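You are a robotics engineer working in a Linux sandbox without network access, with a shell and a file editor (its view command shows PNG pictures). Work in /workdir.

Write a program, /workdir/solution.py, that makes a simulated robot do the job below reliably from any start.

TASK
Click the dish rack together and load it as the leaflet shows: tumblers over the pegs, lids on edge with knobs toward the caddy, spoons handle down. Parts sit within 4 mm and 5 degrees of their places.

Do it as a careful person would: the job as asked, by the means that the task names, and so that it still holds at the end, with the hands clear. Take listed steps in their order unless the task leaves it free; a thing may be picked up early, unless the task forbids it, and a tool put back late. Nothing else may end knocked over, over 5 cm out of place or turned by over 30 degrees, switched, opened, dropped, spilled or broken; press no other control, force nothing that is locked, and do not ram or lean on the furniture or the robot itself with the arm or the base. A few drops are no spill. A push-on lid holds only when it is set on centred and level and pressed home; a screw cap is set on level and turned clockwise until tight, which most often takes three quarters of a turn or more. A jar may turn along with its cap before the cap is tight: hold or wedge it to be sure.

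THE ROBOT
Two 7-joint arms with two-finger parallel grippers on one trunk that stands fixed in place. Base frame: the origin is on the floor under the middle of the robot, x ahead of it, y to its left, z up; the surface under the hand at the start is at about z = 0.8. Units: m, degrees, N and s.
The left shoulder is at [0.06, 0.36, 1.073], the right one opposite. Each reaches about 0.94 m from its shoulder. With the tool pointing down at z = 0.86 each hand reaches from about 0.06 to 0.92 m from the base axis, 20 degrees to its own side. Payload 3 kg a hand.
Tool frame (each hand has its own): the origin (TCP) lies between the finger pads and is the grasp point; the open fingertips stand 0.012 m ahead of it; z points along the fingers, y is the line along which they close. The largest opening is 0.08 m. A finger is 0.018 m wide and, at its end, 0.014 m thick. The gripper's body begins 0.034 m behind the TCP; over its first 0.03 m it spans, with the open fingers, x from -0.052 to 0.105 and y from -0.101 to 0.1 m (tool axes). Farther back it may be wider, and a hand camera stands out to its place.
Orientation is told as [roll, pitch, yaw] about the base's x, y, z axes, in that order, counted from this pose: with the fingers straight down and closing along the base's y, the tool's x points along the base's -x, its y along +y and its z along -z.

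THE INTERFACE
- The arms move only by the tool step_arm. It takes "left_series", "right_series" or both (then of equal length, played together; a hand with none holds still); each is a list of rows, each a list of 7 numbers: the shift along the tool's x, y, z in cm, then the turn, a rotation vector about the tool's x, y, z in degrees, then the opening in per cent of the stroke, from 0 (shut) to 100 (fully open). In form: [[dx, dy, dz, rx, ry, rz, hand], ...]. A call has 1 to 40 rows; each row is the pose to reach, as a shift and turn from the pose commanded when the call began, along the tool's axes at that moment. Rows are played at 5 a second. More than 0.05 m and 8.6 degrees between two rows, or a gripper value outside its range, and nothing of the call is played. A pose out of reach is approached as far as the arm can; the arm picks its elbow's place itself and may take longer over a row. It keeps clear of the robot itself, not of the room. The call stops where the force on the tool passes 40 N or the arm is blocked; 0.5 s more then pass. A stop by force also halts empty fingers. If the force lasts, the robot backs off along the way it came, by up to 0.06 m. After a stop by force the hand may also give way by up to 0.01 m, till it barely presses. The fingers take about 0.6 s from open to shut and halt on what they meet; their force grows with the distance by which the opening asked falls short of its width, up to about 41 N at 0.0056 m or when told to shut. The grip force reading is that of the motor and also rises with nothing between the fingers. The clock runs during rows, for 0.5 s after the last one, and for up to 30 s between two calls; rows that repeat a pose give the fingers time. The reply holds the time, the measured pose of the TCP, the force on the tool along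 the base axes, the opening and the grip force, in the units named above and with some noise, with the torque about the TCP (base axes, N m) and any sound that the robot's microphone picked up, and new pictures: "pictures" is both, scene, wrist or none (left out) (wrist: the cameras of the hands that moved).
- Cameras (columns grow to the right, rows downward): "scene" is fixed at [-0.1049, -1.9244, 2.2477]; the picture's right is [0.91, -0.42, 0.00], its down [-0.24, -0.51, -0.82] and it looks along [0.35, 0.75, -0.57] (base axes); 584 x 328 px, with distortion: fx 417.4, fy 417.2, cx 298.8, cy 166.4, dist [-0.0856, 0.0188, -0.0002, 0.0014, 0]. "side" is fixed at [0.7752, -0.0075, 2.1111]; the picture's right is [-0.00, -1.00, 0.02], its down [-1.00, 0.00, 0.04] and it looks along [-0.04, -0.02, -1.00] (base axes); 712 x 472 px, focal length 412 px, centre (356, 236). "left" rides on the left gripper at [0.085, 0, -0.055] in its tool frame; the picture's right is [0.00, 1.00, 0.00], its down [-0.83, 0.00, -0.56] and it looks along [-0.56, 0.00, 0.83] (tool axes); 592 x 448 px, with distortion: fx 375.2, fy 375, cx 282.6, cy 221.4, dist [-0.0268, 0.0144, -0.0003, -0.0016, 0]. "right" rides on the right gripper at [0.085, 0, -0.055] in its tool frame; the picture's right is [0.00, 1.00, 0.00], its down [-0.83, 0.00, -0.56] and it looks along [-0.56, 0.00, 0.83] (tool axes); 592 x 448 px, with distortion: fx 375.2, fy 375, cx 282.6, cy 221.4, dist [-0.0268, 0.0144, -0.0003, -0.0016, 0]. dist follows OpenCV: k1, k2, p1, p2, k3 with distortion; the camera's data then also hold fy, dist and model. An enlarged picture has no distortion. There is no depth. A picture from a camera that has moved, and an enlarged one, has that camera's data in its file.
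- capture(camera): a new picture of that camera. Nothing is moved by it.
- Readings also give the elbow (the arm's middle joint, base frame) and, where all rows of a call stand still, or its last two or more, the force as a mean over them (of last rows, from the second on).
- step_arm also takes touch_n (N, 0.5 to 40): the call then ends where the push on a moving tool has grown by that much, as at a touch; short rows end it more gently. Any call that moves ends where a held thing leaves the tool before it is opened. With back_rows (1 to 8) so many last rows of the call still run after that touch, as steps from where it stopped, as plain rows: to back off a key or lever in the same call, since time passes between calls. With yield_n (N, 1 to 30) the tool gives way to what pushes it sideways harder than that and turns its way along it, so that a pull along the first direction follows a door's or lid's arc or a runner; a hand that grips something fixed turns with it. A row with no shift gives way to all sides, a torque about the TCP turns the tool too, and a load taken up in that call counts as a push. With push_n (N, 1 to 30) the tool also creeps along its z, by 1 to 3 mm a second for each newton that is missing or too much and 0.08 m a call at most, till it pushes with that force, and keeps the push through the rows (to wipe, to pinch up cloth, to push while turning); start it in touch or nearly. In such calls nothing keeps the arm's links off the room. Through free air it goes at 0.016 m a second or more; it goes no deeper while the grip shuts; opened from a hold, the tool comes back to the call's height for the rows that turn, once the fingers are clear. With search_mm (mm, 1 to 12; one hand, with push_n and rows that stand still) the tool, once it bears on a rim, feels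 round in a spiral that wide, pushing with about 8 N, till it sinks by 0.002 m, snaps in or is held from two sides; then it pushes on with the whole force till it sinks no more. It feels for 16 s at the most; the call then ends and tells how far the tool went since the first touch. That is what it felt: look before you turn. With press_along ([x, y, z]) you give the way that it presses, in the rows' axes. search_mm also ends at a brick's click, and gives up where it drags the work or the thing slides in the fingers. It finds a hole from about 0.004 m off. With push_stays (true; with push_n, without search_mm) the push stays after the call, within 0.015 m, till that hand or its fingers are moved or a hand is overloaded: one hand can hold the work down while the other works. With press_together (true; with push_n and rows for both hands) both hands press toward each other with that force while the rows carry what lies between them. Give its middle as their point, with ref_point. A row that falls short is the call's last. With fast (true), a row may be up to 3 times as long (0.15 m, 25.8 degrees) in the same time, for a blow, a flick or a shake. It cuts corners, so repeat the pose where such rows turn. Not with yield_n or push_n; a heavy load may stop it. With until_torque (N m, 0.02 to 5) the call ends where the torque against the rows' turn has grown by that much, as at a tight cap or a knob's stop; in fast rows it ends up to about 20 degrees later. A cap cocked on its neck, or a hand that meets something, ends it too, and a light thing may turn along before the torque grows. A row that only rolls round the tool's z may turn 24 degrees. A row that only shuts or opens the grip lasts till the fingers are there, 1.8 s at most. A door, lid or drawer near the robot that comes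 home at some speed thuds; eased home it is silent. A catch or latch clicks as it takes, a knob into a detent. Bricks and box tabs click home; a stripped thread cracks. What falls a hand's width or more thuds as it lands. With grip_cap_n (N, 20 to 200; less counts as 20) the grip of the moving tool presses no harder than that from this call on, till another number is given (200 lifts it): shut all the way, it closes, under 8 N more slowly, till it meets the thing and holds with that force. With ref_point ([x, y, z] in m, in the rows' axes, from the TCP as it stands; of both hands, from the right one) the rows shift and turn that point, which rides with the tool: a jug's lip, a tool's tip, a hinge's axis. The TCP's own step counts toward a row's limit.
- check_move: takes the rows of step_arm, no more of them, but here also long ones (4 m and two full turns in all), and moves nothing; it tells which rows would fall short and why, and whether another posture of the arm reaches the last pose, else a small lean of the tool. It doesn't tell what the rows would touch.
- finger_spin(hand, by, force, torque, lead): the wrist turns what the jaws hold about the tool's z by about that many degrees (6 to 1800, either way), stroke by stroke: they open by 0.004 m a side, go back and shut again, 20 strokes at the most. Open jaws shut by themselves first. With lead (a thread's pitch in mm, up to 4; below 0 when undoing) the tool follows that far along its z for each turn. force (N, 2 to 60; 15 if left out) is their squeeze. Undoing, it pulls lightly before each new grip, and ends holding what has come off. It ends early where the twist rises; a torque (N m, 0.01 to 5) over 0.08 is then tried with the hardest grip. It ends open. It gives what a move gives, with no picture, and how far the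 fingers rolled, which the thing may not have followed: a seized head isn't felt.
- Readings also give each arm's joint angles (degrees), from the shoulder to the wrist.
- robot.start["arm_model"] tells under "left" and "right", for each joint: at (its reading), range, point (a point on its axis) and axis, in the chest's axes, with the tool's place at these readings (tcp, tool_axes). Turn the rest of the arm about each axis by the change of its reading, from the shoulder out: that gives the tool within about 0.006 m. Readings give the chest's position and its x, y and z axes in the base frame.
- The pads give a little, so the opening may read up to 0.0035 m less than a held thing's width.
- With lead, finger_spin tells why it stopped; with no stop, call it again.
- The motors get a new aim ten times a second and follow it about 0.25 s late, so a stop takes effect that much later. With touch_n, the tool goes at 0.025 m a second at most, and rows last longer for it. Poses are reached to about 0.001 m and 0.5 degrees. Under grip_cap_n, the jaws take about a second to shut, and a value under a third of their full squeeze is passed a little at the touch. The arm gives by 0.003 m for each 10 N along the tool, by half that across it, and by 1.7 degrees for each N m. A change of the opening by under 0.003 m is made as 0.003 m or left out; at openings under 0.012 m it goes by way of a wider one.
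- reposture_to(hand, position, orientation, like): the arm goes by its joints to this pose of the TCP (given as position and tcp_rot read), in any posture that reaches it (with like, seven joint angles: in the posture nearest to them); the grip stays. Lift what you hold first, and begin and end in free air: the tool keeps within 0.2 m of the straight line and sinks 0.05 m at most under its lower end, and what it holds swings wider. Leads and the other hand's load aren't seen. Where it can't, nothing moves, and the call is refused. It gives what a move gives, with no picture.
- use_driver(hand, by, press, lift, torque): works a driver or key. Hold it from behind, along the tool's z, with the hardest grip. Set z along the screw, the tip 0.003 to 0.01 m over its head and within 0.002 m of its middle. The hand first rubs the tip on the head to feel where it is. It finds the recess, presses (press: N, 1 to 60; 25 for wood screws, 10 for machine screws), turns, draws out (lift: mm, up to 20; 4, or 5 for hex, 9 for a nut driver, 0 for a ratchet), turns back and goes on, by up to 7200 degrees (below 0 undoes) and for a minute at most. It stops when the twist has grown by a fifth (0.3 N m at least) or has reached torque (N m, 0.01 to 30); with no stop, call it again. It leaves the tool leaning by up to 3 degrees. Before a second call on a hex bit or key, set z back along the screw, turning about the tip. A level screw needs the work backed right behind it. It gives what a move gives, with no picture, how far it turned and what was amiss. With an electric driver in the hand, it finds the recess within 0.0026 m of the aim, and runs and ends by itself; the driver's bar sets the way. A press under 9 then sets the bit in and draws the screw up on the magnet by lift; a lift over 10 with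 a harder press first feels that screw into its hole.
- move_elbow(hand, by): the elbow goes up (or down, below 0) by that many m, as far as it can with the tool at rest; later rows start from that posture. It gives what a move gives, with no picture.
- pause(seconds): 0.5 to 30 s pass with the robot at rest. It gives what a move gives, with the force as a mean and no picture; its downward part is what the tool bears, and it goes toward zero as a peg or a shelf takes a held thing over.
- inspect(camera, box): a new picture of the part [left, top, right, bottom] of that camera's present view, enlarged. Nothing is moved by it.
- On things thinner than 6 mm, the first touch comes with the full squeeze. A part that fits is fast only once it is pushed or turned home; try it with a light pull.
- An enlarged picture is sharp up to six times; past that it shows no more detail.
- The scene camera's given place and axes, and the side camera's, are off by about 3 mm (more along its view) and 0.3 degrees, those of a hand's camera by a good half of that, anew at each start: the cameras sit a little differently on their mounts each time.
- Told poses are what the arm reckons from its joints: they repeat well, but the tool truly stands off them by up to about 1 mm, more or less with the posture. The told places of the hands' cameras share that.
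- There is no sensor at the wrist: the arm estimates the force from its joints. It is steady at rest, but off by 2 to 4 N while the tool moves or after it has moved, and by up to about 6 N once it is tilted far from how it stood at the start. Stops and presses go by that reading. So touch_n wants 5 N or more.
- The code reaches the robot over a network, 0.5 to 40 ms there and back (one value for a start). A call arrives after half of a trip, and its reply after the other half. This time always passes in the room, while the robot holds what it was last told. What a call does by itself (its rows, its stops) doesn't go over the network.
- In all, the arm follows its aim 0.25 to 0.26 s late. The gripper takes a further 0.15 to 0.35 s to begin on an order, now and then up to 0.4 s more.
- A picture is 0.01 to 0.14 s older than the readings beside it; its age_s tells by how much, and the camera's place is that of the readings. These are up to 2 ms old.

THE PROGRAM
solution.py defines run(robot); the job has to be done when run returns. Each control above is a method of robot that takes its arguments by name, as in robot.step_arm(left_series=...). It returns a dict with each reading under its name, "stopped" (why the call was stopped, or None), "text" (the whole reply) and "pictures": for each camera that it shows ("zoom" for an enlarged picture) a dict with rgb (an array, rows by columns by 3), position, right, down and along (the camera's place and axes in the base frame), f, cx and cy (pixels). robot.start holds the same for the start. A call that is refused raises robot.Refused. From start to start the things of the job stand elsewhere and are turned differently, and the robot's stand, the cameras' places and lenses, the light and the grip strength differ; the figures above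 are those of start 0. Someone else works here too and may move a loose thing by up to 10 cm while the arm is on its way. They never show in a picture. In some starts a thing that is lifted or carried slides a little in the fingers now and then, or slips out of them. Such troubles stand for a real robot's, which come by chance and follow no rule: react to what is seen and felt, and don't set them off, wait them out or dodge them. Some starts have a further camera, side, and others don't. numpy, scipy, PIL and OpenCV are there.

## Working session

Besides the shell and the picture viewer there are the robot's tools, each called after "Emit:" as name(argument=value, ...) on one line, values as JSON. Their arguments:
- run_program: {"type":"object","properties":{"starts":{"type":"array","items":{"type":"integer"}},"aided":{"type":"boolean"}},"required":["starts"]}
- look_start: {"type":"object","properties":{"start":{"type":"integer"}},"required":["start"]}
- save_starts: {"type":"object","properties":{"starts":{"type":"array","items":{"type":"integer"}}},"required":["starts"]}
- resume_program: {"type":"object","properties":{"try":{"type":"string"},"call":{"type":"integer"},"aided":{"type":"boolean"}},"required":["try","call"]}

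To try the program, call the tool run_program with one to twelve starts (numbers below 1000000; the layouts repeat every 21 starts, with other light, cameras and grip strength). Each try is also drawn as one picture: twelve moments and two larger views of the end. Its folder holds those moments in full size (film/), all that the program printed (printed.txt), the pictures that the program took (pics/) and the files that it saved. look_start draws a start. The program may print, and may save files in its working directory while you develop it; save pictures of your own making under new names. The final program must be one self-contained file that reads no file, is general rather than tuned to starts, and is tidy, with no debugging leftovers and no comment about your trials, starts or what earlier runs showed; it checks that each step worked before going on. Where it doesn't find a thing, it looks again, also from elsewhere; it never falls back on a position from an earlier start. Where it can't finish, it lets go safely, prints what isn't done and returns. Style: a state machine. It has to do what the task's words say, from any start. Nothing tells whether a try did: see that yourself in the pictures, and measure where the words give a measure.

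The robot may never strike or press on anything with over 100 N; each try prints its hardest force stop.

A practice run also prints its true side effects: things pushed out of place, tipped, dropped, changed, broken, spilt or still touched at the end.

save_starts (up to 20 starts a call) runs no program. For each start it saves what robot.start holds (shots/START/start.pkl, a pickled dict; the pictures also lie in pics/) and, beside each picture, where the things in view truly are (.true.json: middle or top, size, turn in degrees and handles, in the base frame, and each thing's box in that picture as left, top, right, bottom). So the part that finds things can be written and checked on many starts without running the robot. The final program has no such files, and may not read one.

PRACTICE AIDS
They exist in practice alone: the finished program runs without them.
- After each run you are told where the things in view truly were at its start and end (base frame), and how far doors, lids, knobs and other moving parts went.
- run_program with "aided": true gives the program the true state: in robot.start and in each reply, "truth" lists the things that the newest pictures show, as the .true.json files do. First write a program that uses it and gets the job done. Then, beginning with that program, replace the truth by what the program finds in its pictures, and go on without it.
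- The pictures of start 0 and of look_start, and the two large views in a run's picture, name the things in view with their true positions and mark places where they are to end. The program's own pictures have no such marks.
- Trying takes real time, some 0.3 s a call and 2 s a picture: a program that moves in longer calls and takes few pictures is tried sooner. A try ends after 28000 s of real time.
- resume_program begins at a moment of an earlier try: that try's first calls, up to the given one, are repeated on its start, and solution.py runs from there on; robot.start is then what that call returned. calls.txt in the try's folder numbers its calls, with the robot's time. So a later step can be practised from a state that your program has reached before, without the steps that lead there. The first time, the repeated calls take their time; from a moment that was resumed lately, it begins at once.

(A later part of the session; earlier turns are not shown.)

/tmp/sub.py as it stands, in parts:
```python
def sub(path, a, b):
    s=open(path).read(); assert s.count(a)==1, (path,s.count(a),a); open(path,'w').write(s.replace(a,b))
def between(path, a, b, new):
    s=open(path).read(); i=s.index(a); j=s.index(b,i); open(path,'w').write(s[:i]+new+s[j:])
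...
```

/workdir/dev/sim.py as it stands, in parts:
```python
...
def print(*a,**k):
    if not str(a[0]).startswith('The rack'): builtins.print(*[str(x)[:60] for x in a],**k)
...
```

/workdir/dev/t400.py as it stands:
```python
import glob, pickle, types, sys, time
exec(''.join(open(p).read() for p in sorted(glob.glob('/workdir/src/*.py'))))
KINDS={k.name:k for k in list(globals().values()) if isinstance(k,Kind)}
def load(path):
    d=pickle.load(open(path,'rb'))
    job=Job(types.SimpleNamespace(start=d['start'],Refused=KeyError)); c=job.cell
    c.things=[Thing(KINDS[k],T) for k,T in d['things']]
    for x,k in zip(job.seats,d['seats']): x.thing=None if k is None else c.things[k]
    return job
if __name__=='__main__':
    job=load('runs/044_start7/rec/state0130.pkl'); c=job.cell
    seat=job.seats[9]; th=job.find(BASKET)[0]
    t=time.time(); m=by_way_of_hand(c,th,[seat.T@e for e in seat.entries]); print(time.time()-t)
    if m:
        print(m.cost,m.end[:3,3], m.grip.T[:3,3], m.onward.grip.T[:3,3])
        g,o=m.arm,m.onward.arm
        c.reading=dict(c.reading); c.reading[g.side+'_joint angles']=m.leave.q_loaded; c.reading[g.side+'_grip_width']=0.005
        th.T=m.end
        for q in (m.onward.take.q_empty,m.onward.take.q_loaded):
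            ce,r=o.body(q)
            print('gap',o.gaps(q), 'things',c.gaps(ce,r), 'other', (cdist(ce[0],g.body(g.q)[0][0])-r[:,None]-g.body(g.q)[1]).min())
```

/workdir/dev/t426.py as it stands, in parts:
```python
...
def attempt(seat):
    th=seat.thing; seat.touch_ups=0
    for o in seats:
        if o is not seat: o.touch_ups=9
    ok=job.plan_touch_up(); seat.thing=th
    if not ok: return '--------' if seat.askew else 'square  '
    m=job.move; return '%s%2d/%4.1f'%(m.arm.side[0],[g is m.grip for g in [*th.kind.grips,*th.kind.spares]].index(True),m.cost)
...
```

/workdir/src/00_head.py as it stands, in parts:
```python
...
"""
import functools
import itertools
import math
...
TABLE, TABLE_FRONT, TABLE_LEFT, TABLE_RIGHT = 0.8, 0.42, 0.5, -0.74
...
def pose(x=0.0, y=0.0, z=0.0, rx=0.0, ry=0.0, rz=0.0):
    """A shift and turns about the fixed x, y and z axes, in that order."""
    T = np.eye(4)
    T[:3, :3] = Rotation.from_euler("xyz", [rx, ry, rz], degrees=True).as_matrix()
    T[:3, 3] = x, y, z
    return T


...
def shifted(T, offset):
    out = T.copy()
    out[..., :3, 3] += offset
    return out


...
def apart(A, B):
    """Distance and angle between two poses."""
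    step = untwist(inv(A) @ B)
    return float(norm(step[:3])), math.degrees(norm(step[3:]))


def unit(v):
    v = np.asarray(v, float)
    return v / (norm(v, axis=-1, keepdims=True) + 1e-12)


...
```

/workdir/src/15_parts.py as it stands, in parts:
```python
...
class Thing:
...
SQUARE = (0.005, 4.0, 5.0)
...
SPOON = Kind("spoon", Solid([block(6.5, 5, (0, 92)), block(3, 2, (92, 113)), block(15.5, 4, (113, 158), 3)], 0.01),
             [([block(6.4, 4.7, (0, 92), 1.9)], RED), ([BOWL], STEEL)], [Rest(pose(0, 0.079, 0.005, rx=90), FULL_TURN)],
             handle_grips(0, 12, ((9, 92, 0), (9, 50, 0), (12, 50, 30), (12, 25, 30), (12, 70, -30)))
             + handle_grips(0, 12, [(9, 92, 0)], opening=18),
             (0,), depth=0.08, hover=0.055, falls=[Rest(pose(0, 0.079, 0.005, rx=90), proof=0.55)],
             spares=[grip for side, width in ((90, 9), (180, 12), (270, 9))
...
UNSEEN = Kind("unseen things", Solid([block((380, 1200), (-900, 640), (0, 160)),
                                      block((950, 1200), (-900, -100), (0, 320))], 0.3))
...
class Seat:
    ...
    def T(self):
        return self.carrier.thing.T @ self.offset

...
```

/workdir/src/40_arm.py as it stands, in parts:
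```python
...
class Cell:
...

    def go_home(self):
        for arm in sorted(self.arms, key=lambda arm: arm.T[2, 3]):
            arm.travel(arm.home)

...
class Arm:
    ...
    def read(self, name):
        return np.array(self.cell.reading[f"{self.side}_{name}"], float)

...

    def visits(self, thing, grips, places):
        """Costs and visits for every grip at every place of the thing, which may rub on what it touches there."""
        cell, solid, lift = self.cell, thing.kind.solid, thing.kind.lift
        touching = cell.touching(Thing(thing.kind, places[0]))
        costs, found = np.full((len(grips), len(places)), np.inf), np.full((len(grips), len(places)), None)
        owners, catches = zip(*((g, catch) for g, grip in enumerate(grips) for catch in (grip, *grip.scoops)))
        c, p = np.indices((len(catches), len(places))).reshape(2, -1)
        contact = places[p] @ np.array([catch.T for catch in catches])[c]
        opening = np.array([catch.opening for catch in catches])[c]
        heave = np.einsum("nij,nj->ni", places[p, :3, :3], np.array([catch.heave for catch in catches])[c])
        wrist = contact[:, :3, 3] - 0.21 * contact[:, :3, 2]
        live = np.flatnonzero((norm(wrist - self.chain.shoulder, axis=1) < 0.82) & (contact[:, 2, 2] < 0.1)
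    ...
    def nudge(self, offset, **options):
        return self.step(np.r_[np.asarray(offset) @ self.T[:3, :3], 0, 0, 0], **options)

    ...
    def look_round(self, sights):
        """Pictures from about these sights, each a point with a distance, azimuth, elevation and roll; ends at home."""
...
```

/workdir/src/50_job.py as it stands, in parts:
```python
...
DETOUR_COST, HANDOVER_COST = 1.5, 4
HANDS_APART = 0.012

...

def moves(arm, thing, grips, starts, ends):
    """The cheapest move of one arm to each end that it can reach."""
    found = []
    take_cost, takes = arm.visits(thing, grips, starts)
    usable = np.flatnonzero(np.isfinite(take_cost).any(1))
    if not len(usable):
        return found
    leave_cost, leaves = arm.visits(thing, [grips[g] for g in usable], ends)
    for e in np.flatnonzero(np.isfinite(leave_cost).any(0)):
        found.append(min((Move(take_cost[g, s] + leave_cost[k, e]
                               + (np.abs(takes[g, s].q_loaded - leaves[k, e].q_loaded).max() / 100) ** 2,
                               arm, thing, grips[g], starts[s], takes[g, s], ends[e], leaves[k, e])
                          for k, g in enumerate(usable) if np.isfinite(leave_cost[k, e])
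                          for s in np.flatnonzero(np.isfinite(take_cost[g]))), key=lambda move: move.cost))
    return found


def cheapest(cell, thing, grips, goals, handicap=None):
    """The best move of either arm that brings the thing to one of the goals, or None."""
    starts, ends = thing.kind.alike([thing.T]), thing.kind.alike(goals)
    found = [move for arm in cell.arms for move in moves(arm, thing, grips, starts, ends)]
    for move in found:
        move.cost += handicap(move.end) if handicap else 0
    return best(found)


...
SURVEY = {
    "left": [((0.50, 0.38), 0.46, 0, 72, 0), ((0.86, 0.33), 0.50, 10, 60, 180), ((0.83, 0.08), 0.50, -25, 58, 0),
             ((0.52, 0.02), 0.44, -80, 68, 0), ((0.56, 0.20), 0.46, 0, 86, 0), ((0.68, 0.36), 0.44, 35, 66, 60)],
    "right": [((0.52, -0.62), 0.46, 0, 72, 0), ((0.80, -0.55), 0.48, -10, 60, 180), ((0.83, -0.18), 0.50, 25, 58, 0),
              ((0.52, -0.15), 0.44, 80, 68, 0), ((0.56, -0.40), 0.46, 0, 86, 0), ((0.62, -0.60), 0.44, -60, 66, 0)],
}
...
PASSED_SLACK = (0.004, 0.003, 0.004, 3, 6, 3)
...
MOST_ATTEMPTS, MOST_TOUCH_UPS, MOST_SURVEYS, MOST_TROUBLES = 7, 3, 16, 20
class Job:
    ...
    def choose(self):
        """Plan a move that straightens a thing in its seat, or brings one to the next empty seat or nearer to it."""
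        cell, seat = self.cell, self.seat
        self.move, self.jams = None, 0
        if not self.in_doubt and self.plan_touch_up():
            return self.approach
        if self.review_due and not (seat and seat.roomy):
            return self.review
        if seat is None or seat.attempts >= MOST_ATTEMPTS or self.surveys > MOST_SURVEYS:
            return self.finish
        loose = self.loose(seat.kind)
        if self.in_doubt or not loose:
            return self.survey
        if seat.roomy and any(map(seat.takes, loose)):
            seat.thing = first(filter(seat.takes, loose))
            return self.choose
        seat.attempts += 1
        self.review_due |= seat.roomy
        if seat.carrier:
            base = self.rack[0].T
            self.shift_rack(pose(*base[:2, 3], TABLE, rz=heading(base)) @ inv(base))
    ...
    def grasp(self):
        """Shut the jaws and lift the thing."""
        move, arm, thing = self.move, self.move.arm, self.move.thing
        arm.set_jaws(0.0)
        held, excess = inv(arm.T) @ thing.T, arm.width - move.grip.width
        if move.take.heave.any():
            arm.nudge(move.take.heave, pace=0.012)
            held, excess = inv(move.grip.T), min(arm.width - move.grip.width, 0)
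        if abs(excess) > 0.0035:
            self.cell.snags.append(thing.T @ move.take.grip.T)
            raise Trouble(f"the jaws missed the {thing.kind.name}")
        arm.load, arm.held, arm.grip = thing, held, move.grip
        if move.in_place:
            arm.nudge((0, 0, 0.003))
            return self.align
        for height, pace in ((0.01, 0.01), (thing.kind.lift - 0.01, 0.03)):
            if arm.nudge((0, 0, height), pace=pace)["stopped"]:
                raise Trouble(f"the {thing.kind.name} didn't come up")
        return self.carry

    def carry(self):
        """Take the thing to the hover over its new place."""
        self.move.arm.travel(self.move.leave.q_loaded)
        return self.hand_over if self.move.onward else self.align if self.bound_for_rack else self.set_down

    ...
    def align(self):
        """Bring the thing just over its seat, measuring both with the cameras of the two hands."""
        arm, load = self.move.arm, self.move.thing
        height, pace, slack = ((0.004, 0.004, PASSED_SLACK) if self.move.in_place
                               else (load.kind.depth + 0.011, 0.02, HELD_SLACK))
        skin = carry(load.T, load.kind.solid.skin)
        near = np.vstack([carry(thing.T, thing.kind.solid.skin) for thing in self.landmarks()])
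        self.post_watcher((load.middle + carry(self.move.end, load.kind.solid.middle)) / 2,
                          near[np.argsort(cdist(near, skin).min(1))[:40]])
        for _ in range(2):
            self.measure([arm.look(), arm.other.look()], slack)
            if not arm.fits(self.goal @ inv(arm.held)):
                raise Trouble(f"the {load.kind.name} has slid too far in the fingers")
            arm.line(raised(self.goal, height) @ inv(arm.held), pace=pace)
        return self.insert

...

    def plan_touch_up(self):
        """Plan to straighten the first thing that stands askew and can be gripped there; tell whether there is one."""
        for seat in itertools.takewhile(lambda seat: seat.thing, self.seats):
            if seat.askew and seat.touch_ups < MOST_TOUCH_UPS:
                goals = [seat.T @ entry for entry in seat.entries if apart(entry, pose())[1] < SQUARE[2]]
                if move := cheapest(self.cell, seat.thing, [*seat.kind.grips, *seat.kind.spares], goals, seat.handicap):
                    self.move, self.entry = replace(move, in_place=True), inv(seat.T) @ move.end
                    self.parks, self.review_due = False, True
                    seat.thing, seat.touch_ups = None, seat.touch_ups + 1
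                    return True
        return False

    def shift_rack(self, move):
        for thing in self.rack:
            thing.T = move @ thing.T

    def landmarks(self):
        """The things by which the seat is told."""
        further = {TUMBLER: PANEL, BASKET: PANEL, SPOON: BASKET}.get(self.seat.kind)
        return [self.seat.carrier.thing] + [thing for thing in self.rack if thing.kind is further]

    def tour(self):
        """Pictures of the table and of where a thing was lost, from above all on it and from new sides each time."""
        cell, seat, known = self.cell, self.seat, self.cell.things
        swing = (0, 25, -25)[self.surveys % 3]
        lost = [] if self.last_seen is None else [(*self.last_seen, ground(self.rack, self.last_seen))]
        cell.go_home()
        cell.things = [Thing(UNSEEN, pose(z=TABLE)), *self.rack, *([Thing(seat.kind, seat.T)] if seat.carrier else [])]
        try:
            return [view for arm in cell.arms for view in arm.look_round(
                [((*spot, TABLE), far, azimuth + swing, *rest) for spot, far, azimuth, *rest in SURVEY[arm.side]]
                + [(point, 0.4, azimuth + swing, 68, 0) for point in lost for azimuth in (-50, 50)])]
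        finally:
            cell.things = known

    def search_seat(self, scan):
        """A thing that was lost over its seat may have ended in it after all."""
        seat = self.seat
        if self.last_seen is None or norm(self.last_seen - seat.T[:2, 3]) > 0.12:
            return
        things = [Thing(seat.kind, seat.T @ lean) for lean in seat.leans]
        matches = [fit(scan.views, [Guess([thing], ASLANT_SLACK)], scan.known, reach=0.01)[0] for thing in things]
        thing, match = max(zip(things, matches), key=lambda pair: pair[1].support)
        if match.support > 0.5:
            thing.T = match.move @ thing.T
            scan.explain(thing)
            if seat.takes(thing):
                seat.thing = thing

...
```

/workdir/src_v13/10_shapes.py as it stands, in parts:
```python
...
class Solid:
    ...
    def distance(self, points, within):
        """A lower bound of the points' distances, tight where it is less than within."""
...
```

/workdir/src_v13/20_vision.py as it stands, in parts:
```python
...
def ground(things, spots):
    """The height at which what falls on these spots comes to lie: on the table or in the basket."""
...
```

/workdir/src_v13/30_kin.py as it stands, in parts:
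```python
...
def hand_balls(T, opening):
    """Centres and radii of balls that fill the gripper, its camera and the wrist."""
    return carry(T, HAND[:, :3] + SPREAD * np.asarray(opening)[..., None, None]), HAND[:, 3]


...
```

```bash
cd /workdir && cat > /tmp/e.py <<'EOF'
exec(open('/workdir/dev/sub.py').read())
sub(H,'import functools\n','import contextlib\nimport functools\n')
sub(A,'''    def go_home(self):
''','''    @contextlib.contextmanager
    def supposing(self, things):
        """Plan and move for a while as if these were the things on the table."""
        known, self.things = self.things, things
        try:
            yield
        finally:
            self.things = known

    def go_home(self):
''')
between(J,'    def plan_touch_up(self):','    def shift_rack(self','''    def plan_touch_up(self):
        """Plan to straighten the first thing that stands askew and can be gripped there; tell whether there is one.

        The spoons beside a spoon give way a little to a passing finger.
        """
        for seat in itertools.takewhile(lambda seat: seat.thing, self.seats):
            if not seat.askew or seat.touch_ups == MOST_TOUCH_UPS:
                continue
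            thing, kind = seat.thing, seat.kind
            goals = [seat.T @ entry for entry in seat.entries if apart(entry, pose())[1] < SQUARE[2]]
            with self.cell.supposing([Thing(kind, shifted(other.T, 0.006 * unit(other.middle - thing.middle)))
                                      if other.kind is kind is SPOON else other
                                      for other in self.cell.things if other is not thing]):
                move = cheapest(self.cell, thing, [*kind.grips, *kind.spares], goals, seat.handicap)
            if move:
                self.move, self.entry = replace(move, in_place=True), inv(seat.T) @ move.end
                self.parks, self.review_due = False, True
                seat.thing, seat.touch_ups = None, seat.touch_ups + 1
                return True
        return False

''')
between(J,'        cell, seat, known = self.cell, self.seat, self.cell.things','    def search_seat(self','''        cell, seat = self.cell, self.seat
        swing = (0, 25, -25)[self.surveys % 3]
        lost = [] if self.last_seen is None else [(*self.last_seen, ground(self.rack, self.last_seen))]
        perhaps = [Thing(UNSEEN, pose(z=TABLE)), *([Thing(seat.kind, seat.T)] if seat.carrier else [])]
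        cell.go_home()
        with cell.supposing(self.rack + perhaps):
            return [view for arm in cell.arms for view in arm.look_round(
                [((*spot, TABLE), far, azimuth + swing, *rest) for spot, far, azimuth, *rest in SURVEY[arm.side]]
                + [(point, 0.4, azimuth + swing, 68, 0) for point in lost for azimuth in (-50, 50)])]

''')
EOF
cat dev/sub.py; python /tmp/e.py; sed -i 's/o.touch_ups=9/o.touch_ups=3/' dev/t426.py; python dev/t426.py runs/061_start345/rec/state0577.pkl
```

```text
def sub(path, a, b):
    s=open(path).read(); assert s.count(a)==1, (path,s.count(a),a); open(path,'w').write(s.replace(a,b))
def between(path, a, b, new):
    s=open(path).read(); i=s.index(a); j=s.index(b,i); open(path,'w').write(s[:i]+new+s[j:])
H,S,P,V,K,A,J=['/workdir/src/'+x for x in ('00_head.py','10_shapes.py','15_parts.py','20_vision.py','30_kin.py','40_arm.py','50_job.py')]
lid 1 l 4/ 2.7 l 4/ 2.6 l 4/ 2.6 l 4/ 2.7 0.2s
lid 2 r 4/ 2.7 l 4/ 2.8 l 4/ 2.7 r 4/ 2.8 0.2s
lid 3 l 5/ 5.4 r 5/ 6.6 l 5/ 4.9 -------- 0.2s
lid 4 -------- -------- -------- -------- 0.1s
spoon 1 r 0/ 5.8 r 0/ 6.2 -------- -------- -------- -------- -------- -------- -------- -------- -------- 0.0s
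spoon 2 r 0/ 4.7 r 0/ 5.1 -------- -------- -------- -------- -------- -------- -------- -------- -------- 0.0s
spoon 3 r 0/ 4.5 r 0/ 4.9 -------- -------- -------- -------- -------- -------- -------- -------- -------- 0.0s
spoon 4 r 0/ 4.4 r 0/ 4.8 -------- -------- -------- -------- -------- -------- -------- -------- -------- 0.0s
spoon 5 r 0/ 4.4 r 0/ 4.8 -------- -------- -------- -------- -------- -------- -------- -------- -------- 0.0s
neighbours -5 0 -------- -------- -------- -------- -------- -------- -------- --------
neighbours -5 5 -------- -------- -------- -------- -------- -------- -------- --------
neighbours 5 5 -------- -------- -------- -------- -------- -------- -------- --------
```

```bash
cd /workdir && cat > dev/t428.py <<'EOF'
exec(open('/workdir/dev/t400.py').read().split("if __name__")[0])
job=load(sys.argv[1]); c=job.cell; seats=job.seats[:3]+job.seats[9:]; job.seats=seats
for s in seats:
    if s.roomy: s.thing.T=s.T
s=seats[-1]; th=s.thing
for a,b in ((0,0),(0,5),(0,-5),(5.2,5)):
    th.T=s.T@pose(rx=a,ry=b); grip=SPOON.grips[10]; contact=th.T@grip.T
    print(a,b,contact[:3,2].round(2))
    for share in (0,.15,.35):
        ce,r=hand_balls(shifted(contact,-share*contact[:3,2]*0.055)[None],np.array([grip.opening]))
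        print('  ',share,[(t.kind.name,round(1000*float((t.kind.solid.distance(carry(inv(t.T),ce),0.06)-r).min()),1)) for t in c.things if (t.kind.solid.distance(carry(inv(t.T),ce),0.06)-r).min()<0.01])
    print('  ',c.arms[1].visits(th,SPOON.grips,th.T[None])[0].ravel().round(1))
EOF
python dev/t428.py runs/061_start345/rec/state0577.pkl; sed -n 1,30p src/30_kin.py
```

```text
0 0 [ 0.05  1.   -0.  ]
   0 [('spoon', 2.5), ('caddy', 2.0)]
   0.15 [('spoon', 2.5), ('caddy', 3.0)]
   0.35 [('caddy', 3.0)]
   [2.5 inf inf inf inf 2.5 inf inf inf inf 4.  4. ]
0 5 [ 0.05  1.   -0.  ]
   0 [('spoon', 2.5), ('caddy', -0.2)]
   0.15 [('spoon', 2.5), ('caddy', 1.1)]
   0.35 [('caddy', 1.1)]
   [inf inf inf inf inf inf inf inf inf inf inf inf]
0 -5 [ 0.05  1.   -0.  ]
   0 [('spoon', 2.5), ('spoon', 2.2), ('caddy', -0.2)]
   0.15 [('spoon', 2.5), ('spoon', 2.2), ('caddy', 1.1)]
   0.35 [('caddy', 1.1)]
   [inf inf inf inf inf inf inf inf inf inf inf inf]
5.2 5 [ 0.06  0.99 -0.09]
   0 [('spoon', 2.5), ('caddy', 0.6)]
   0.15 [('spoon', 2.5), ('caddy', 1.7)]
   0.35 [('caddy', 2.7)]
   [inf inf inf inf inf inf inf inf inf inf inf inf]


# ---------------------------------------------------------------- arm model

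def balls(radius, xs, ys, zs):
    return np.array([(x, y, z, radius) for x in xs for y in ys for z in zs], float) / 1000


FINGER = np.vstack([balls(5, (-4, 4), (5, 9), (7, -1, -9)), balls(10, (0,), (12,), (-18,)),
                    balls(12, (0,), (14,), (-28,))])
PALM = np.vstack([balls(21, (0,), range(-80, 81, 20), (-55, -84)), balls(8, (-12, 12), range(-92, 93, 23), (-42,)),
                  balls(13, (-40,), (-6, 6), (-55, -68)), balls(21, (93,), (0,), (-64,)),
                  balls(15, (70,), (0,), (-78,)), balls(15, (46,), (0,), (-88,)),
                  balls(46, (0,), (0,), (-130, -165, -210, -250)), balls(28, (0,), (62,), (-130,)),
                  balls(28, (-15,), (-65,), (-125,))])
CAMERA = pose(0.085, 0, -0.055, ry=-34.2) @ pose(rz=90)
HAND = np.vstack([FINGER, FINGER * (1, -1, 1, 1), PALM])
SPREAD = np.outer(np.repeat([0.5, -0.5, 0], [len(FINGER), len(FINGER), len(PALM)]), (0, 1, 0))


def hand_balls(T, opening):
    """Centres and radii of balls that fill the gripper, its camera and the wrist."""
    return carry(T, HAND[:, :3] + SPREAD * np.asarray(opening)[..., None, None]), HAND[:, 3]


class Chain:
    """Kinematics of one arm, for many postures at once."""

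    def __init__(self, model, chest):
        self.at = np.array(model["at"], float)
```

```bash
cd /workdir && cat > /tmp/e.py <<'EOF'
exec(open('/workdir/dev/sub.py').read())
between(J,'    def plan_touch_up(self):','    def shift_rack(self','''    def plan_touch_up(self):
        """Plan to straighten the first thing that stands askew and can be gripped there; tell whether there is one."""
        for seat in itertools.takewhile(lambda seat: seat.thing, self.seats):
            if seat.askew and seat.touch_ups < MOST_TOUCH_UPS:
                grips = [*seat.kind.grips, *seat.kind.spares]
                goals = [seat.T @ entry for entry in seat.entries if apart(entry, pose())[1] < SQUARE[2]]
                if move := cheapest(self.cell, seat.thing, grips, goals, seat.handicap, LIFT_IN_PLACE):
                    self.move, self.entry = replace(move, in_place=True), inv(seat.T) @ move.end
                    self.parks, self.review_due = False, True
                    seat.thing, seat.touch_ups = None, seat.touch_ups + 1
                    return True
        return False

''')
sub(J,'HANDS_APART = 0.012','HANDS_APART, LIFT_IN_PLACE = 0.012, 0.004')
sub(J,'def moves(arm, thing, grips, starts, ends):','def moves(arm, thing, grips, starts, ends, lift):')
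sub(J,'arm.visits(thing, grips, starts)','arm.visits(thing, grips, starts, lift)')
sub(J,'[grips[g] for g in usable], ends)','[grips[g] for g in usable], ends, lift)')
sub(J,'goals, handicap=None):','goals, handicap=None, lift=None):')
sub(J,'moves(arm, thing, grips, starts, ends)]','moves(arm, thing, grips, starts, ends, lift)]')
sub(J,'arm.nudge((0, 0, 0.003))','arm.nudge((0, 0, LIFT_IN_PLACE))')
sub(J,'((0.004, 0.004, PASSED_SLACK) if','((LIFT_IN_PLACE, 0.004, PASSED_SLACK) if')
sub(A,'def visits(self, thing, grips, places):','def visits(self, thing, grips, places, lift=None):')
sub(A,'thing.kind.solid, thing.kind.lift\n','thing.kind.solid, lift or thing.kind.lift\n')
sub(P,'[(9, 92, 0)], opening=18','[(9, 94, 0)], opening=18')
EOF
python /tmp/e.py; python dev/t426.py runs/061_start345/rec/state0577.pkl; grep -n "moves(" dev/*.py | head
```

```text
lid 1 l 4/ 2.7 l 4/ 2.7 l 4/ 2.6 l 4/ 2.7 0.3s
lid 2 r 5/ 2.7 l 4/ 2.8 l 4/ 2.7 r 4/ 2.8 0.2s
lid 3 l 5/ 5.4 r 5/ 6.6 l 5/ 4.9 -------- 0.2s
lid 4 -------- -------- -------- -------- 0.1s
spoon 1 r 0/ 5.6 r 0/ 6.2 r10/ 8.3 r10/ 8.8 r10/ 8.2 r10/ 8.5 r10/ 8.4 r10/ 8.9 -------- -------- -------- 0.1s
spoon 2 r 0/ 4.6 r 0/ 5.2 r10/ 7.4 r10/ 7.5 r10/ 7.4 r10/ 7.4 r10/ 7.5 r10/ 7.6 -------- -------- -------- 0.1s
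spoon 3 r 0/ 4.4 r 0/ 4.9 r10/ 7.2 r10/ 7.2 r10/ 7.1 r10/ 7.2 r10/ 7.3 r10/ 7.3 -------- -------- -------- 0.1s
spoon 4 r 0/ 4.3 r 0/ 4.8 r10/ 7.1 r10/ 7.1 r10/ 7.1 r10/ 7.1 r10/ 7.2 r10/ 7.2 -------- -------- -------- 0.1s
spoon 5 r 0/ 4.3 r 0/ 4.8 r11/ 7.1 r10/ 7.1 r10/ 6.8 r10/ 7.0 r11/ 7.1 r10/ 7.1 -------- -------- -------- 0.1s
neighbours -5 0 r10/ 7.7 r10/ 7.9 r10/ 7.9 -------- r10/ 7.9 -------- r10/ 8.0 --------
neighbours -5 5 r10/ 7.7 r10/ 7.9 -------- -------- -------- -------- -------- --------
neighbours 5 5 r10/ 7.7 r10/ 7.9 -------- r10/ 8.0 -------- r10/ 7.6 -------- r10/ 8.0
```

```bash
cd /workdir && cat mk.sh dev/drop.py dev/track.py | cut -c1-220; awk 'length>120' src/*.py; ./mk.sh dev/wrap.py dev/drop.py dev/track.py dev/lean.py; python -c "import ast;ast.parse(open('solution.py').read())"
```

```text
#!/bin/bash
cat src/*.py "$@" > solution.py

# ---- practice only: let go of things in mid carry
DROPS = lambda rng: []      # seat names
STOP_AFTER = STOP_SEAT = None           # end the run after so many surveys
_carry, _survey, _choose = DevJob.carry, DevJob.survey, DevJob.choose
def carry_(s):
    if not hasattr(s, 'rng'):
        s.rng = np.random.default_rng(int(abs(s.start0['left_position'][0] * 1e4 + s.start0['right_position'][1] * 1e7)) + SEED)
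        s.drops = list(DROPS(s.rng))
    if s.seat.name in s.drops and not s.in_doubt:
        s.drops.remove(s.seat.name)
        arm = s.move.arm; route = arm.route(s.move.leave.q_loaded, [])
        legs = np.array([norm(b - a) ** 0.5 for a, b in zip([arm.q] + route, route)])
        at = s.rng.uniform(0.05, 0.85) * legs.sum(); k = int(np.searchsorted(np.cumsum(legs), at)); share = 1 - (np.cumsum(legs)[k] - at) / legs[k]
        for q in route[:k]:
            T = arm.chain.forward(q)[0][0]; s.cell.call('reposture_to', hand=arm.side, position=T[:3, 3].tolist(), orientation=roll_pitch_yaw(T), like=q.tolist())
        n = max(int(np.abs(route[k] - arm.q).max() / 8), 6); u = (1 - np.cos(np.pi * np.arange(1, n + 1) / n)) / 2
        Ts = arm.chain.forward(arm.q + u[:, None] * (route[k] - arm.q))[0]; T0 = arm.chain.forward(arm.q)[0][0]; rows = []
        for T, x in zip(Ts, u):
            d = untwist(inv(T0) @ T); rows.append([*(100 * d[:3]), *np.degrees(d[3:]), 0 if x < share else min(100, 1250 * (s.move.grip.width + 0.008))])
        rows = np.array(rows + rows[-1:] * 3).tolist()
        s.note('DROP', s.seat.name, f'leg {k + 1}/{len(route)} share {share:.2f}', R1(Ts[np.searchsorted(u, share)][:3, 3]))
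        s.cell.call('step_arm', **{arm.side + '_series': rows}, fast=True, pictures='none')
        arm.nudge((0, 0, 0.05)); arm.load = None
        raise Trouble('dropped on purpose')
    return _carry(s)
carry_.__name__ = 'carry'; DevJob.carry = carry_
def choose_(s):
    if STOP_AFTER and s.surveys >= STOP_AFTER or s.seat and s.seat.name == STOP_SEAT: s.save(); return None
    return _choose(s)
choose_.__name__ = 'choose'; DevJob.choose = choose_
def survey_(s):
    nxt = _survey(s)
    return s.choose if STOP_AFTER and s.surveys >= STOP_AFTER else nxt
survey_.__name__ = 'survey'; DevJob.survey = survey_
SEED = 0
SKIP = lambda job: ()
DevJob.seat = property(lambda s: next((x for x in s.seats if not x.thing and not (s.surveys and x.name in SKIP(s))), None))

# ---- practice only: log how the things in the basket truly move from call to call
_get = Spy.__getattr__
TRACK = {'on': False, 'last': {}}
def _tracked(s, name):
    f = _get(s, name)
    def g(**kw):
        l = f(**kw)
        if TRACK['on'] and 'truth' in l:
            now = {(t['name'][:5], *[round(1000 * x) for x in t['centre']], t['tilt'], round(t['yaw'])) for t in l['truth']
                   if 0.97 < t['centre'][2] < 1.06 and abs(t['centre'][0] - 0.76) < 0.15 and -0.38 < t['centre'][1] < 0.12}
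            last = TRACK['last']; new = sorted(t for t in now if t not in last.values())
            for t in new:
                key = next((k for k, o in last.items() if o[0] == t[0] and norm(np.subtract(o[1:3], t[1:3])) < 19), len(last))
                last[key] = t
            if new: LOG('      TRUE', s.n, name[:4], *new, '(%d listed)' % len(l['truth']))
        return l
    return g
Spy.__getattr__ = _tracked
_finish = DevJob.finish
def finish2(s):
    for c in ('left', 'right', 'scene'): s.cell.robot.capture(camera=c)
    print('END', *[' '.join(map(str, t[1:5])) + ';' for t in TRACK['last'].values() if t[0][:3] in ('sma', 'red', 'lar')])
    return _finish(s)
finish2.__name__ = 'finish'; DevJob.finish = finish2
_choose2 = DevJob.choose
def choose2(s):
    TRACK['on'] = bool(s.seats[9].thing)
    return _choose2(s)
choose2.__name__ = 'choose'; DevJob.choose = choose2
SKIP = lambda job: [f'tumbler {n}' for n in range(1, 7)]
```

Emit:
run_program(starts=[342,344,345,346], aided=true)

```text
start 342: the program ran to its end; ended at 1037 s after 640 calls; force stops 0; side effects: none; picture: runs/062_start342/film.png
truly, at the start (base frame, m): rack base middle [0.884, -0.117, 0.829], turned 109.0 degrees; small tumbler middle [0.457, -0.474, 0.844], turned -91.0 degrees; small tumbler middle [0.455, -0.579, 0.844], turned -91.0 degrees; small tumbler middle [0.453, -0.684, 0.844], turned -91.0 degrees; small tumbler middle [0.552, -0.476, 0.844], turned -91.0 degrees; small tumbler middle [0.55, -0.581, 0.844], turned -91.0 degrees; small tumbler middle [0.548, -0.686, 0.844], turned -91.0 degrees; rack basket middle [0.906, 0.239, 0.837], turned 75.0 degrees; large washed lid middle [0.846, -0.497, 0.823], turned -91.0 degrees; large washed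 lid middle [0.856, -0.677, 0.823], turned 84.0 degrees; small washed lid middle [0.676, -0.499, 0.823], turned -91.0 degrees; small washed lid middle [0.656, -0.692, 0.823], turned -94.0 degrees; spoon caddy middle [0.527, 0.317, 0.842], turned 164.0 degrees; red-handled spoon middle [0.538, -0.071, 0.805], turned 94.0 degrees; red-handled spoon middle [0.547, -0.143, 0.805], turned 85.0 degrees; red-handled spoon middle [0.509, -0.21, 0.805], turned 89.0 degrees
truly, at the end (base frame, m): rack base middle [0.761, -0.108, 0.829], turned 0.0 degrees; small tumbler middle [0.457, -0.474, 0.844], turned -91.0 degrees; small tumbler middle [0.455, -0.579, 0.844], turned -91.0 degrees; small tumbler middle [0.453, -0.684, 0.844], turned -91.0 degrees; small tumbler middle [0.552, -0.476, 0.844], turned -91.0 degrees; small tumbler middle [0.55, -0.581, 0.844], turned -91.0 degrees; small tumbler middle [0.548, -0.686, 0.844], turned -91.0 degrees; rack basket middle [0.762, -0.108, 0.979], turned 180.0 degrees; large washed lid middle [0.762, 0.017, 1.04], turned 180.0 degrees; large washed lid middle [0.762, -0.054, 1.04], turned -2.0 degrees; small washed lid middle [0.762, -0.123, 1.023], turned 177.0 degrees; small washed lid middle [0.762, -0.192, 1.023], turned 1.0 degrees; spoon caddy middle [0.762, -0.263, 1.003], turned 180.0 degrees; red-handled spoon middle [0.723, -0.255, 1.045], turned 179.0 degrees; red-handled spoon middle [0.84, -0.272, 1.045], turned 180.0 degrees; red-handled spoon middle [0.761, -0.271, 1.045], turned 180.0 degrees
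survey 1 missing []
REVIEW l1 2.9/1.1/1.1 l2 2.9/2.1/2.1 l3 1.9/2.0/2.0 l4 1.5/0.5/0.5 | true 91 92 92 91
#413 spoon 5 choose: no arm can bring a spoon to its seat
survey 2 missing []
#450 spoon 5 choose: no arm can bring a spoon to its seat
survey 3 missing []
#488 spoon 5 choose: no arm can bring a spoon to its seat
survey 4 missing []
#523 spoon 5 choose: no arm can bring a spoon to its seat
survey 5 missing []
#559 spoon 5 choose: no arm can bring a spoon to its seat
survey 6 missing []
#597 spoon 5 choose: no arm can bring a spoon to its seat
survey 7 missing []
#632 spoon 5 choose: no arm can bring a spoon to its seat
END 762 17 1040 91; 762 -54 1040 92; 762 -123 1023 92; 762 -192 1023 91; 840 -272 1045 7; 761 -271 1045 7; 723 -255 1045 5;
Not done: tumbler 1, tumbler 2, tumbler 3, tumbler 4, tumbler 5, tumbler 6, spoon 5
calls 637 sim 1036.7 real 1330

start 344: the program ran to its end; ended at 959 s after 643 calls; force stops 0; side effects: none; picture: runs/062_start344/film.png
truly, at the start (base frame, m): rack base middle [0.725, -0.098, 0.829], turned -180.0 degrees; small tumbler middle [0.466, -0.378, 0.844], turned -92.0 degrees; small tumbler middle [0.463, -0.483, 0.844], turned -92.0 degrees; small tumbler middle [0.46, -0.588, 0.844], turned -92.0 degrees; small tumbler middle [0.561, -0.381, 0.844], turned -92.0 degrees; small tumbler middle [0.558, -0.486, 0.844], turned -92.0 degrees; small tumbler middle [0.555, -0.591, 0.844], turned -92.0 degrees; rack basket middle [0.814, 0.363, 0.837], turned 162.0 degrees; large washed lid middle [0.855, -0.404, 0.823], turned -92.0 degrees; large washed lid middle [0.85, -0.589, 0.823], turned -92.0 degrees; small washed lid middle [0.697, -0.371, 0.823], turned -7.0 degrees; small washed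 lid middle [0.68, -0.569, 0.823], turned -92.0 degrees; spoon caddy middle [0.565, 0.466, 0.842], turned -66.0 degrees; red-handled spoon middle [0.509, 0.036, 0.805], turned 82.0 degrees; red-handled spoon middle [0.509, -0.032, 0.805], turned 94.0 degrees; red-handled spoon middle [0.504, -0.105, 0.805], turned 93.0 degrees
truly, at the end (base frame, m): rack base middle [0.76, -0.091, 0.829], turned -180.0 degrees; small tumbler middle [0.466, -0.378, 0.844], turned -92.0 degrees; small tumbler middle [0.463, -0.483, 0.844], turned -92.0 degrees; small tumbler middle [0.46, -0.588, 0.844], turned -92.0 degrees; small tumbler middle [0.561, -0.381, 0.844], turned -92.0 degrees; small tumbler middle [0.558, -0.486, 0.844], turned -92.0 degrees; small tumbler middle [0.555, -0.591, 0.844], turned -92.0 degrees; rack basket middle [0.761, -0.09, 0.979], turned -180.0 degrees; large washed lid middle [0.76, 0.033, 1.039], turned 180.0 degrees; large washed lid middle [0.761, -0.036, 1.04], turned 179.0 degrees; small washed lid middle [0.761, -0.105, 1.023], turned 178.0 degrees; small washed lid middle [0.761, -0.175, 1.023], turned 169.0 degrees; spoon caddy middle [0.762, -0.246, 1.003], turned -180.0 degrees; red-handled spoon middle [0.722, -0.254, 1.045], turned -180.0 degrees; red-handled spoon middle [0.769, -0.254, 1.045], turned -179.0 degrees; red-handled spoon middle [0.809, -0.245, 1.045], turned 180.0 degrees
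survey 1 missing []
REVIEW l1 4.2/3.0/3.0 l2 2.6/1.2/1.2 l3 1.0/1.5/1.5 l4 0.5/0.9/0.9 | true 93 91 88 91 44 90
#416 spoon 5 choose: no arm can bring a spoon to its seat
survey 2 missing []
#452 spoon 5 choose: no arm can bring a spoon to its seat
survey 3 missing []
#492 spoon 5 choose: no arm can bring a spoon to its seat
survey 4 missing []
#526 spoon 5 choose: no arm can bring a spoon to its seat
survey 5 missing []
#561 spoon 5 choose: no arm can bring a spoon to its seat
survey 6 missing []
#601 spoon 5 choose: no arm can bring a spoon to its seat
survey 7 missing []
#635 spoon 5 choose: no arm can bring a spoon to its seat
END 760 33 1039 93; 761 -36 1040 91; 698 -372 1026 88; 761 -105 1023 91; 721 -372 994 44; 761 -175 1023 90; 809 -245 1045 7; 769 -254 1045 8; 722 -254 1045 5;
Not done: tumbler 1, tumbler 2, tumbler 3, tumbler 4, tumbler 5, tumbler 6, spoon 5
calls 640 sim 959.4 real 1222

start 345: the program ran to its end; ended at 825 s after 494 calls; force stops 0; side effects: none; picture: runs/062_start345/film.png
truly, at the start (base frame, m): rack base middle [0.801, -0.079, 0.829], turned 174.0 degrees; small tumbler middle [0.472, -0.402, 0.844], turned -88.0 degrees; small tumbler middle [0.474, -0.507, 0.844], turned -88.0 degrees; small tumbler middle [0.477, -0.612, 0.844], turned -88.0 degrees; small tumbler middle [0.566, -0.4, 0.844], turned -88.0 degrees; small tumbler middle [0.569, -0.505, 0.844], turned -88.0 degrees; small tumbler middle [0.572, -0.61, 0.844], turned -88.0 degrees; rack basket middle [0.89, 0.345, 0.837], turned -179.0 degrees; large washed lid middle [0.862, -0.407, 0.823], turned -88.0 degrees; large washed lid middle [0.869, -0.666, 0.823], turned -179.0 degrees; small washed lid middle [0.692, -0.381, 0.823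], turned -178.0 degrees; small washed lid middle [0.696, -0.581, 0.823], turned -88.0 degrees; spoon caddy middle [0.593, 0.481, 0.842], turned -138.0 degrees; red-handled spoon middle [0.562, 0.023, 0.805], turned 82.0 degrees; red-handled spoon middle [0.52, -0.039, 0.805], turned 88.0 degrees; red-handled spoon middle [0.491, -0.099, 0.805], turned 86.0 degrees
truly, at the end (base frame, m): rack base middle [0.769, -0.099, 0.829], turned 177.0 degrees; small tumbler middle [0.472, -0.402, 0.844], turned -88.0 degrees; small tumbler middle [0.474, -0.507, 0.844], turned -88.0 degrees; small tumbler middle [0.477, -0.612, 0.844], turned -88.0 degrees; small tumbler middle [0.566, -0.4, 0.844], turned -88.0 degrees; small tumbler middle [0.569, -0.505, 0.844], turned -88.0 degrees; small tumbler middle [0.572, -0.61, 0.844], turned -88.0 degrees; rack basket middle [0.769, -0.1, 0.979], turned 177.0 degrees; large washed lid middle [0.776, 0.023, 1.039], turned 176.0 degrees; large washed lid middle [0.772, -0.046, 1.04], turned 179.0 degrees; small washed lid middle [0.768, -0.116, 1.022], turned -1.0 degrees; small washed lid middle [0.765, -0.185, 1.023], turned 77.0 degrees; spoon caddy middle [0.76, -0.255, 1.003], turned 177.0 degrees; red-handled spoon middle [0.681, -0.25, 1.045], turned 177.0 degrees; red-handled spoon middle [0.721, -0.261, 1.045], turned 177.0 degrees; red-handled spoon middle [0.762, -0.255, 1.045], turned 177.0 degrees
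survey 1 missing []
REVIEW l1 3.8/2.7/2.7 l2 3.0/1.6/1.6 l3 2.8/4.0/4.0 l4 2.0/1.2/1.2 | true 93 92 94 91
REVIEW l1 3.9/3.0/3.0 l2 3.1/1.5/1.5 l3 3.6/4.1/4.1 l4 2.6/0.6/0.6 s1 1.5/0.5/1.3 s2 7.8/5.4/5.4 s3 1.6/0.6/0.7 s4 8.9/7.4/7.4 s5 1.7/0.2/0.8 | true 93 92 94 91 0 7 0
END 776 23 1039 93; 772 -46 1040 92; 768 -116 1022 94; 765 -185 1023 91; 762 -255 1045 0; 721 -261 1045 7; 681 -250 1045 0;
Not done: tumbler 1, tumbler 2, tumbler 3, tumbler 4, tumbler 5, tumbler 6, lid 3 (in, but askew), spoon 2 (in, but askew), spoon 4 (in, but askew)
calls 489 sim 825.4 real 1122

start 346: the program ran to its end; ended at 1407 s after 1036 calls; force stops 0; side effects: none; picture: runs/062_start346/film.png
truly, at the start (base frame, m): rack base middle [0.833, -0.039, 0.829], turned -104.0 degrees; small tumbler middle [0.45, -0.441, 0.844], turned -90.0 degrees; small tumbler middle [0.451, -0.546, 0.844], turned -90.0 degrees; small tumbler middle [0.452, -0.651, 0.844], turned -90.0 degrees; small tumbler middle [0.545, -0.44, 0.844], turned -90.0 degrees; small tumbler middle [0.546, -0.545, 0.844], turned -90.0 degrees; small tumbler middle [0.547, -0.65, 0.844], turned -90.0 degrees; rack basket middle [0.845, 0.35, 0.837], turned -176.0 degrees; large washed lid middle [0.86, -0.335, 0.822], turned -86.0 degrees; large washed lid middle [0.842, -0.637, 0.823], turned -90.0 degrees; small washed lid middle [0.7, -0.362, 0.823], turned 1.0 degrees; small washed lid middle [0.672, -0.624, 0.823], turned -90.0 degrees; spoon caddy middle [0.543, 0.402, 0.842], turned 81.0 degrees; red-handled spoon middle [0.509, 0.029, 0.805], turned 94.0 degrees; red-handled spoon middle [0.523, -0.045, 0.805], turned 95.0 degrees; red-handled spoon middle [0.525, -0.11,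 0.805], turned 84.0 degrees
truly, at the end (base frame, m): rack base middle [0.761, -0.062, 0.829], turned -176.0 degrees; small tumbler middle [0.45, -0.441, 0.844], turned -90.0 degrees; small tumbler middle [0.451, -0.546, 0.844], turned -90.0 degrees; small tumbler middle [0.452, -0.651, 0.844], turned -90.0 degrees; small tumbler middle [0.545, -0.44, 0.844], turned -90.0 degrees; small tumbler middle [0.546, -0.545, 0.844], turned -90.0 degrees; small tumbler middle [0.547, -0.65, 0.844], turned -90.0 degrees; rack basket middle [0.76, -0.062, 0.979], turned -176.0 degrees; large washed lid middle [0.752, 0.061, 1.04], turned -175.0 degrees; large washed lid middle [0.756, -0.009, 1.04], turned 179.0 degrees; small washed lid middle [0.761, -0.078, 1.023], turned 35.0 degrees; small washed lid middle [0.766, -0.147, 1.023], turned 6.0 degrees; spoon caddy middle [0.769, -0.217, 1.003], turned 4.0 degrees; red-handled spoon middle [0.509, 0.029, 0.805], turned 94.0 degrees; red-handled spoon middle [0.523, -0.045, 0.805], turned 95.0 degrees; red-handled spoon middle [0.802, -0.223, 1.044], turned -178.0 degrees
survey 1 missing []
#175 lid 2 approach: the large lid is no longer where it was
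survey 2 missing []
REVIEW l1 4.3/2.9/2.9 l2 3.1/2.4/2.4 l3 1.3/2.3/2.3 l4 1.0/0.7/0.7 | true 65 92 93 87 92 90
#382 spoon 3 choose: no arm can bring a spoon to its seat
survey 3 missing []
#441 jam spoon 3
#450 jam spoon 3
#459 jam spoon 3
#468 jam spoon 3
#477 jam spoon 3
#485 spoon 3 insert: the spoon doesn't go into its seat
survey 4 missing []
#550 jam spoon 3
#558 jam spoon 3
#566 jam spoon 3
#574 jam spoon 3
#582 jam spoon 3
#589 spoon 3 insert: the spoon doesn't go into its seat
survey 5 missing []
#655 jam spoon 3
#664 jam spoon 3
#673 jam spoon 3
#682 jam spoon 3
#691 jam spoon 3
#699 spoon 3 insert: the spoon doesn't go into its seat
survey 6 missing []
#766 jam spoon 3
#774 jam spoon 3
#782 jam spoon 3
#790 jam spoon 3
#798 jam spoon 3
#805 spoon 3 insert: the spoon doesn't go into its seat
survey 7 missing []
#869 jam spoon 3
#878 jam spoon 3
#887 jam spoon 3
#896 jam spoon 3
#905 jam spoon 3
#913 spoon 3 insert: the spoon doesn't go into its seat
survey 8 missing []
#979 jam spoon 3
#987 jam spoon 3
#995 jam spoon 3
#1003 jam spoon 3
#1011 jam spoon 3
#1018 spoon 3 insert: the spoon doesn't go into its seat
END 653 -372 978 65; 752 61 1040 92; 756 -9 1040 93; 698 -361 981 87; 761 -78 1023 92; 766 -147 1023 91; 802 -223 1044 12;
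Not done: tumbler 1, tumbler 2, tumbler 3, tumbler 4, tumbler 5, tumbler 6, spoon 3, spoon 4, spoon 5
calls 1034 sim 1407.2 real 1916
```

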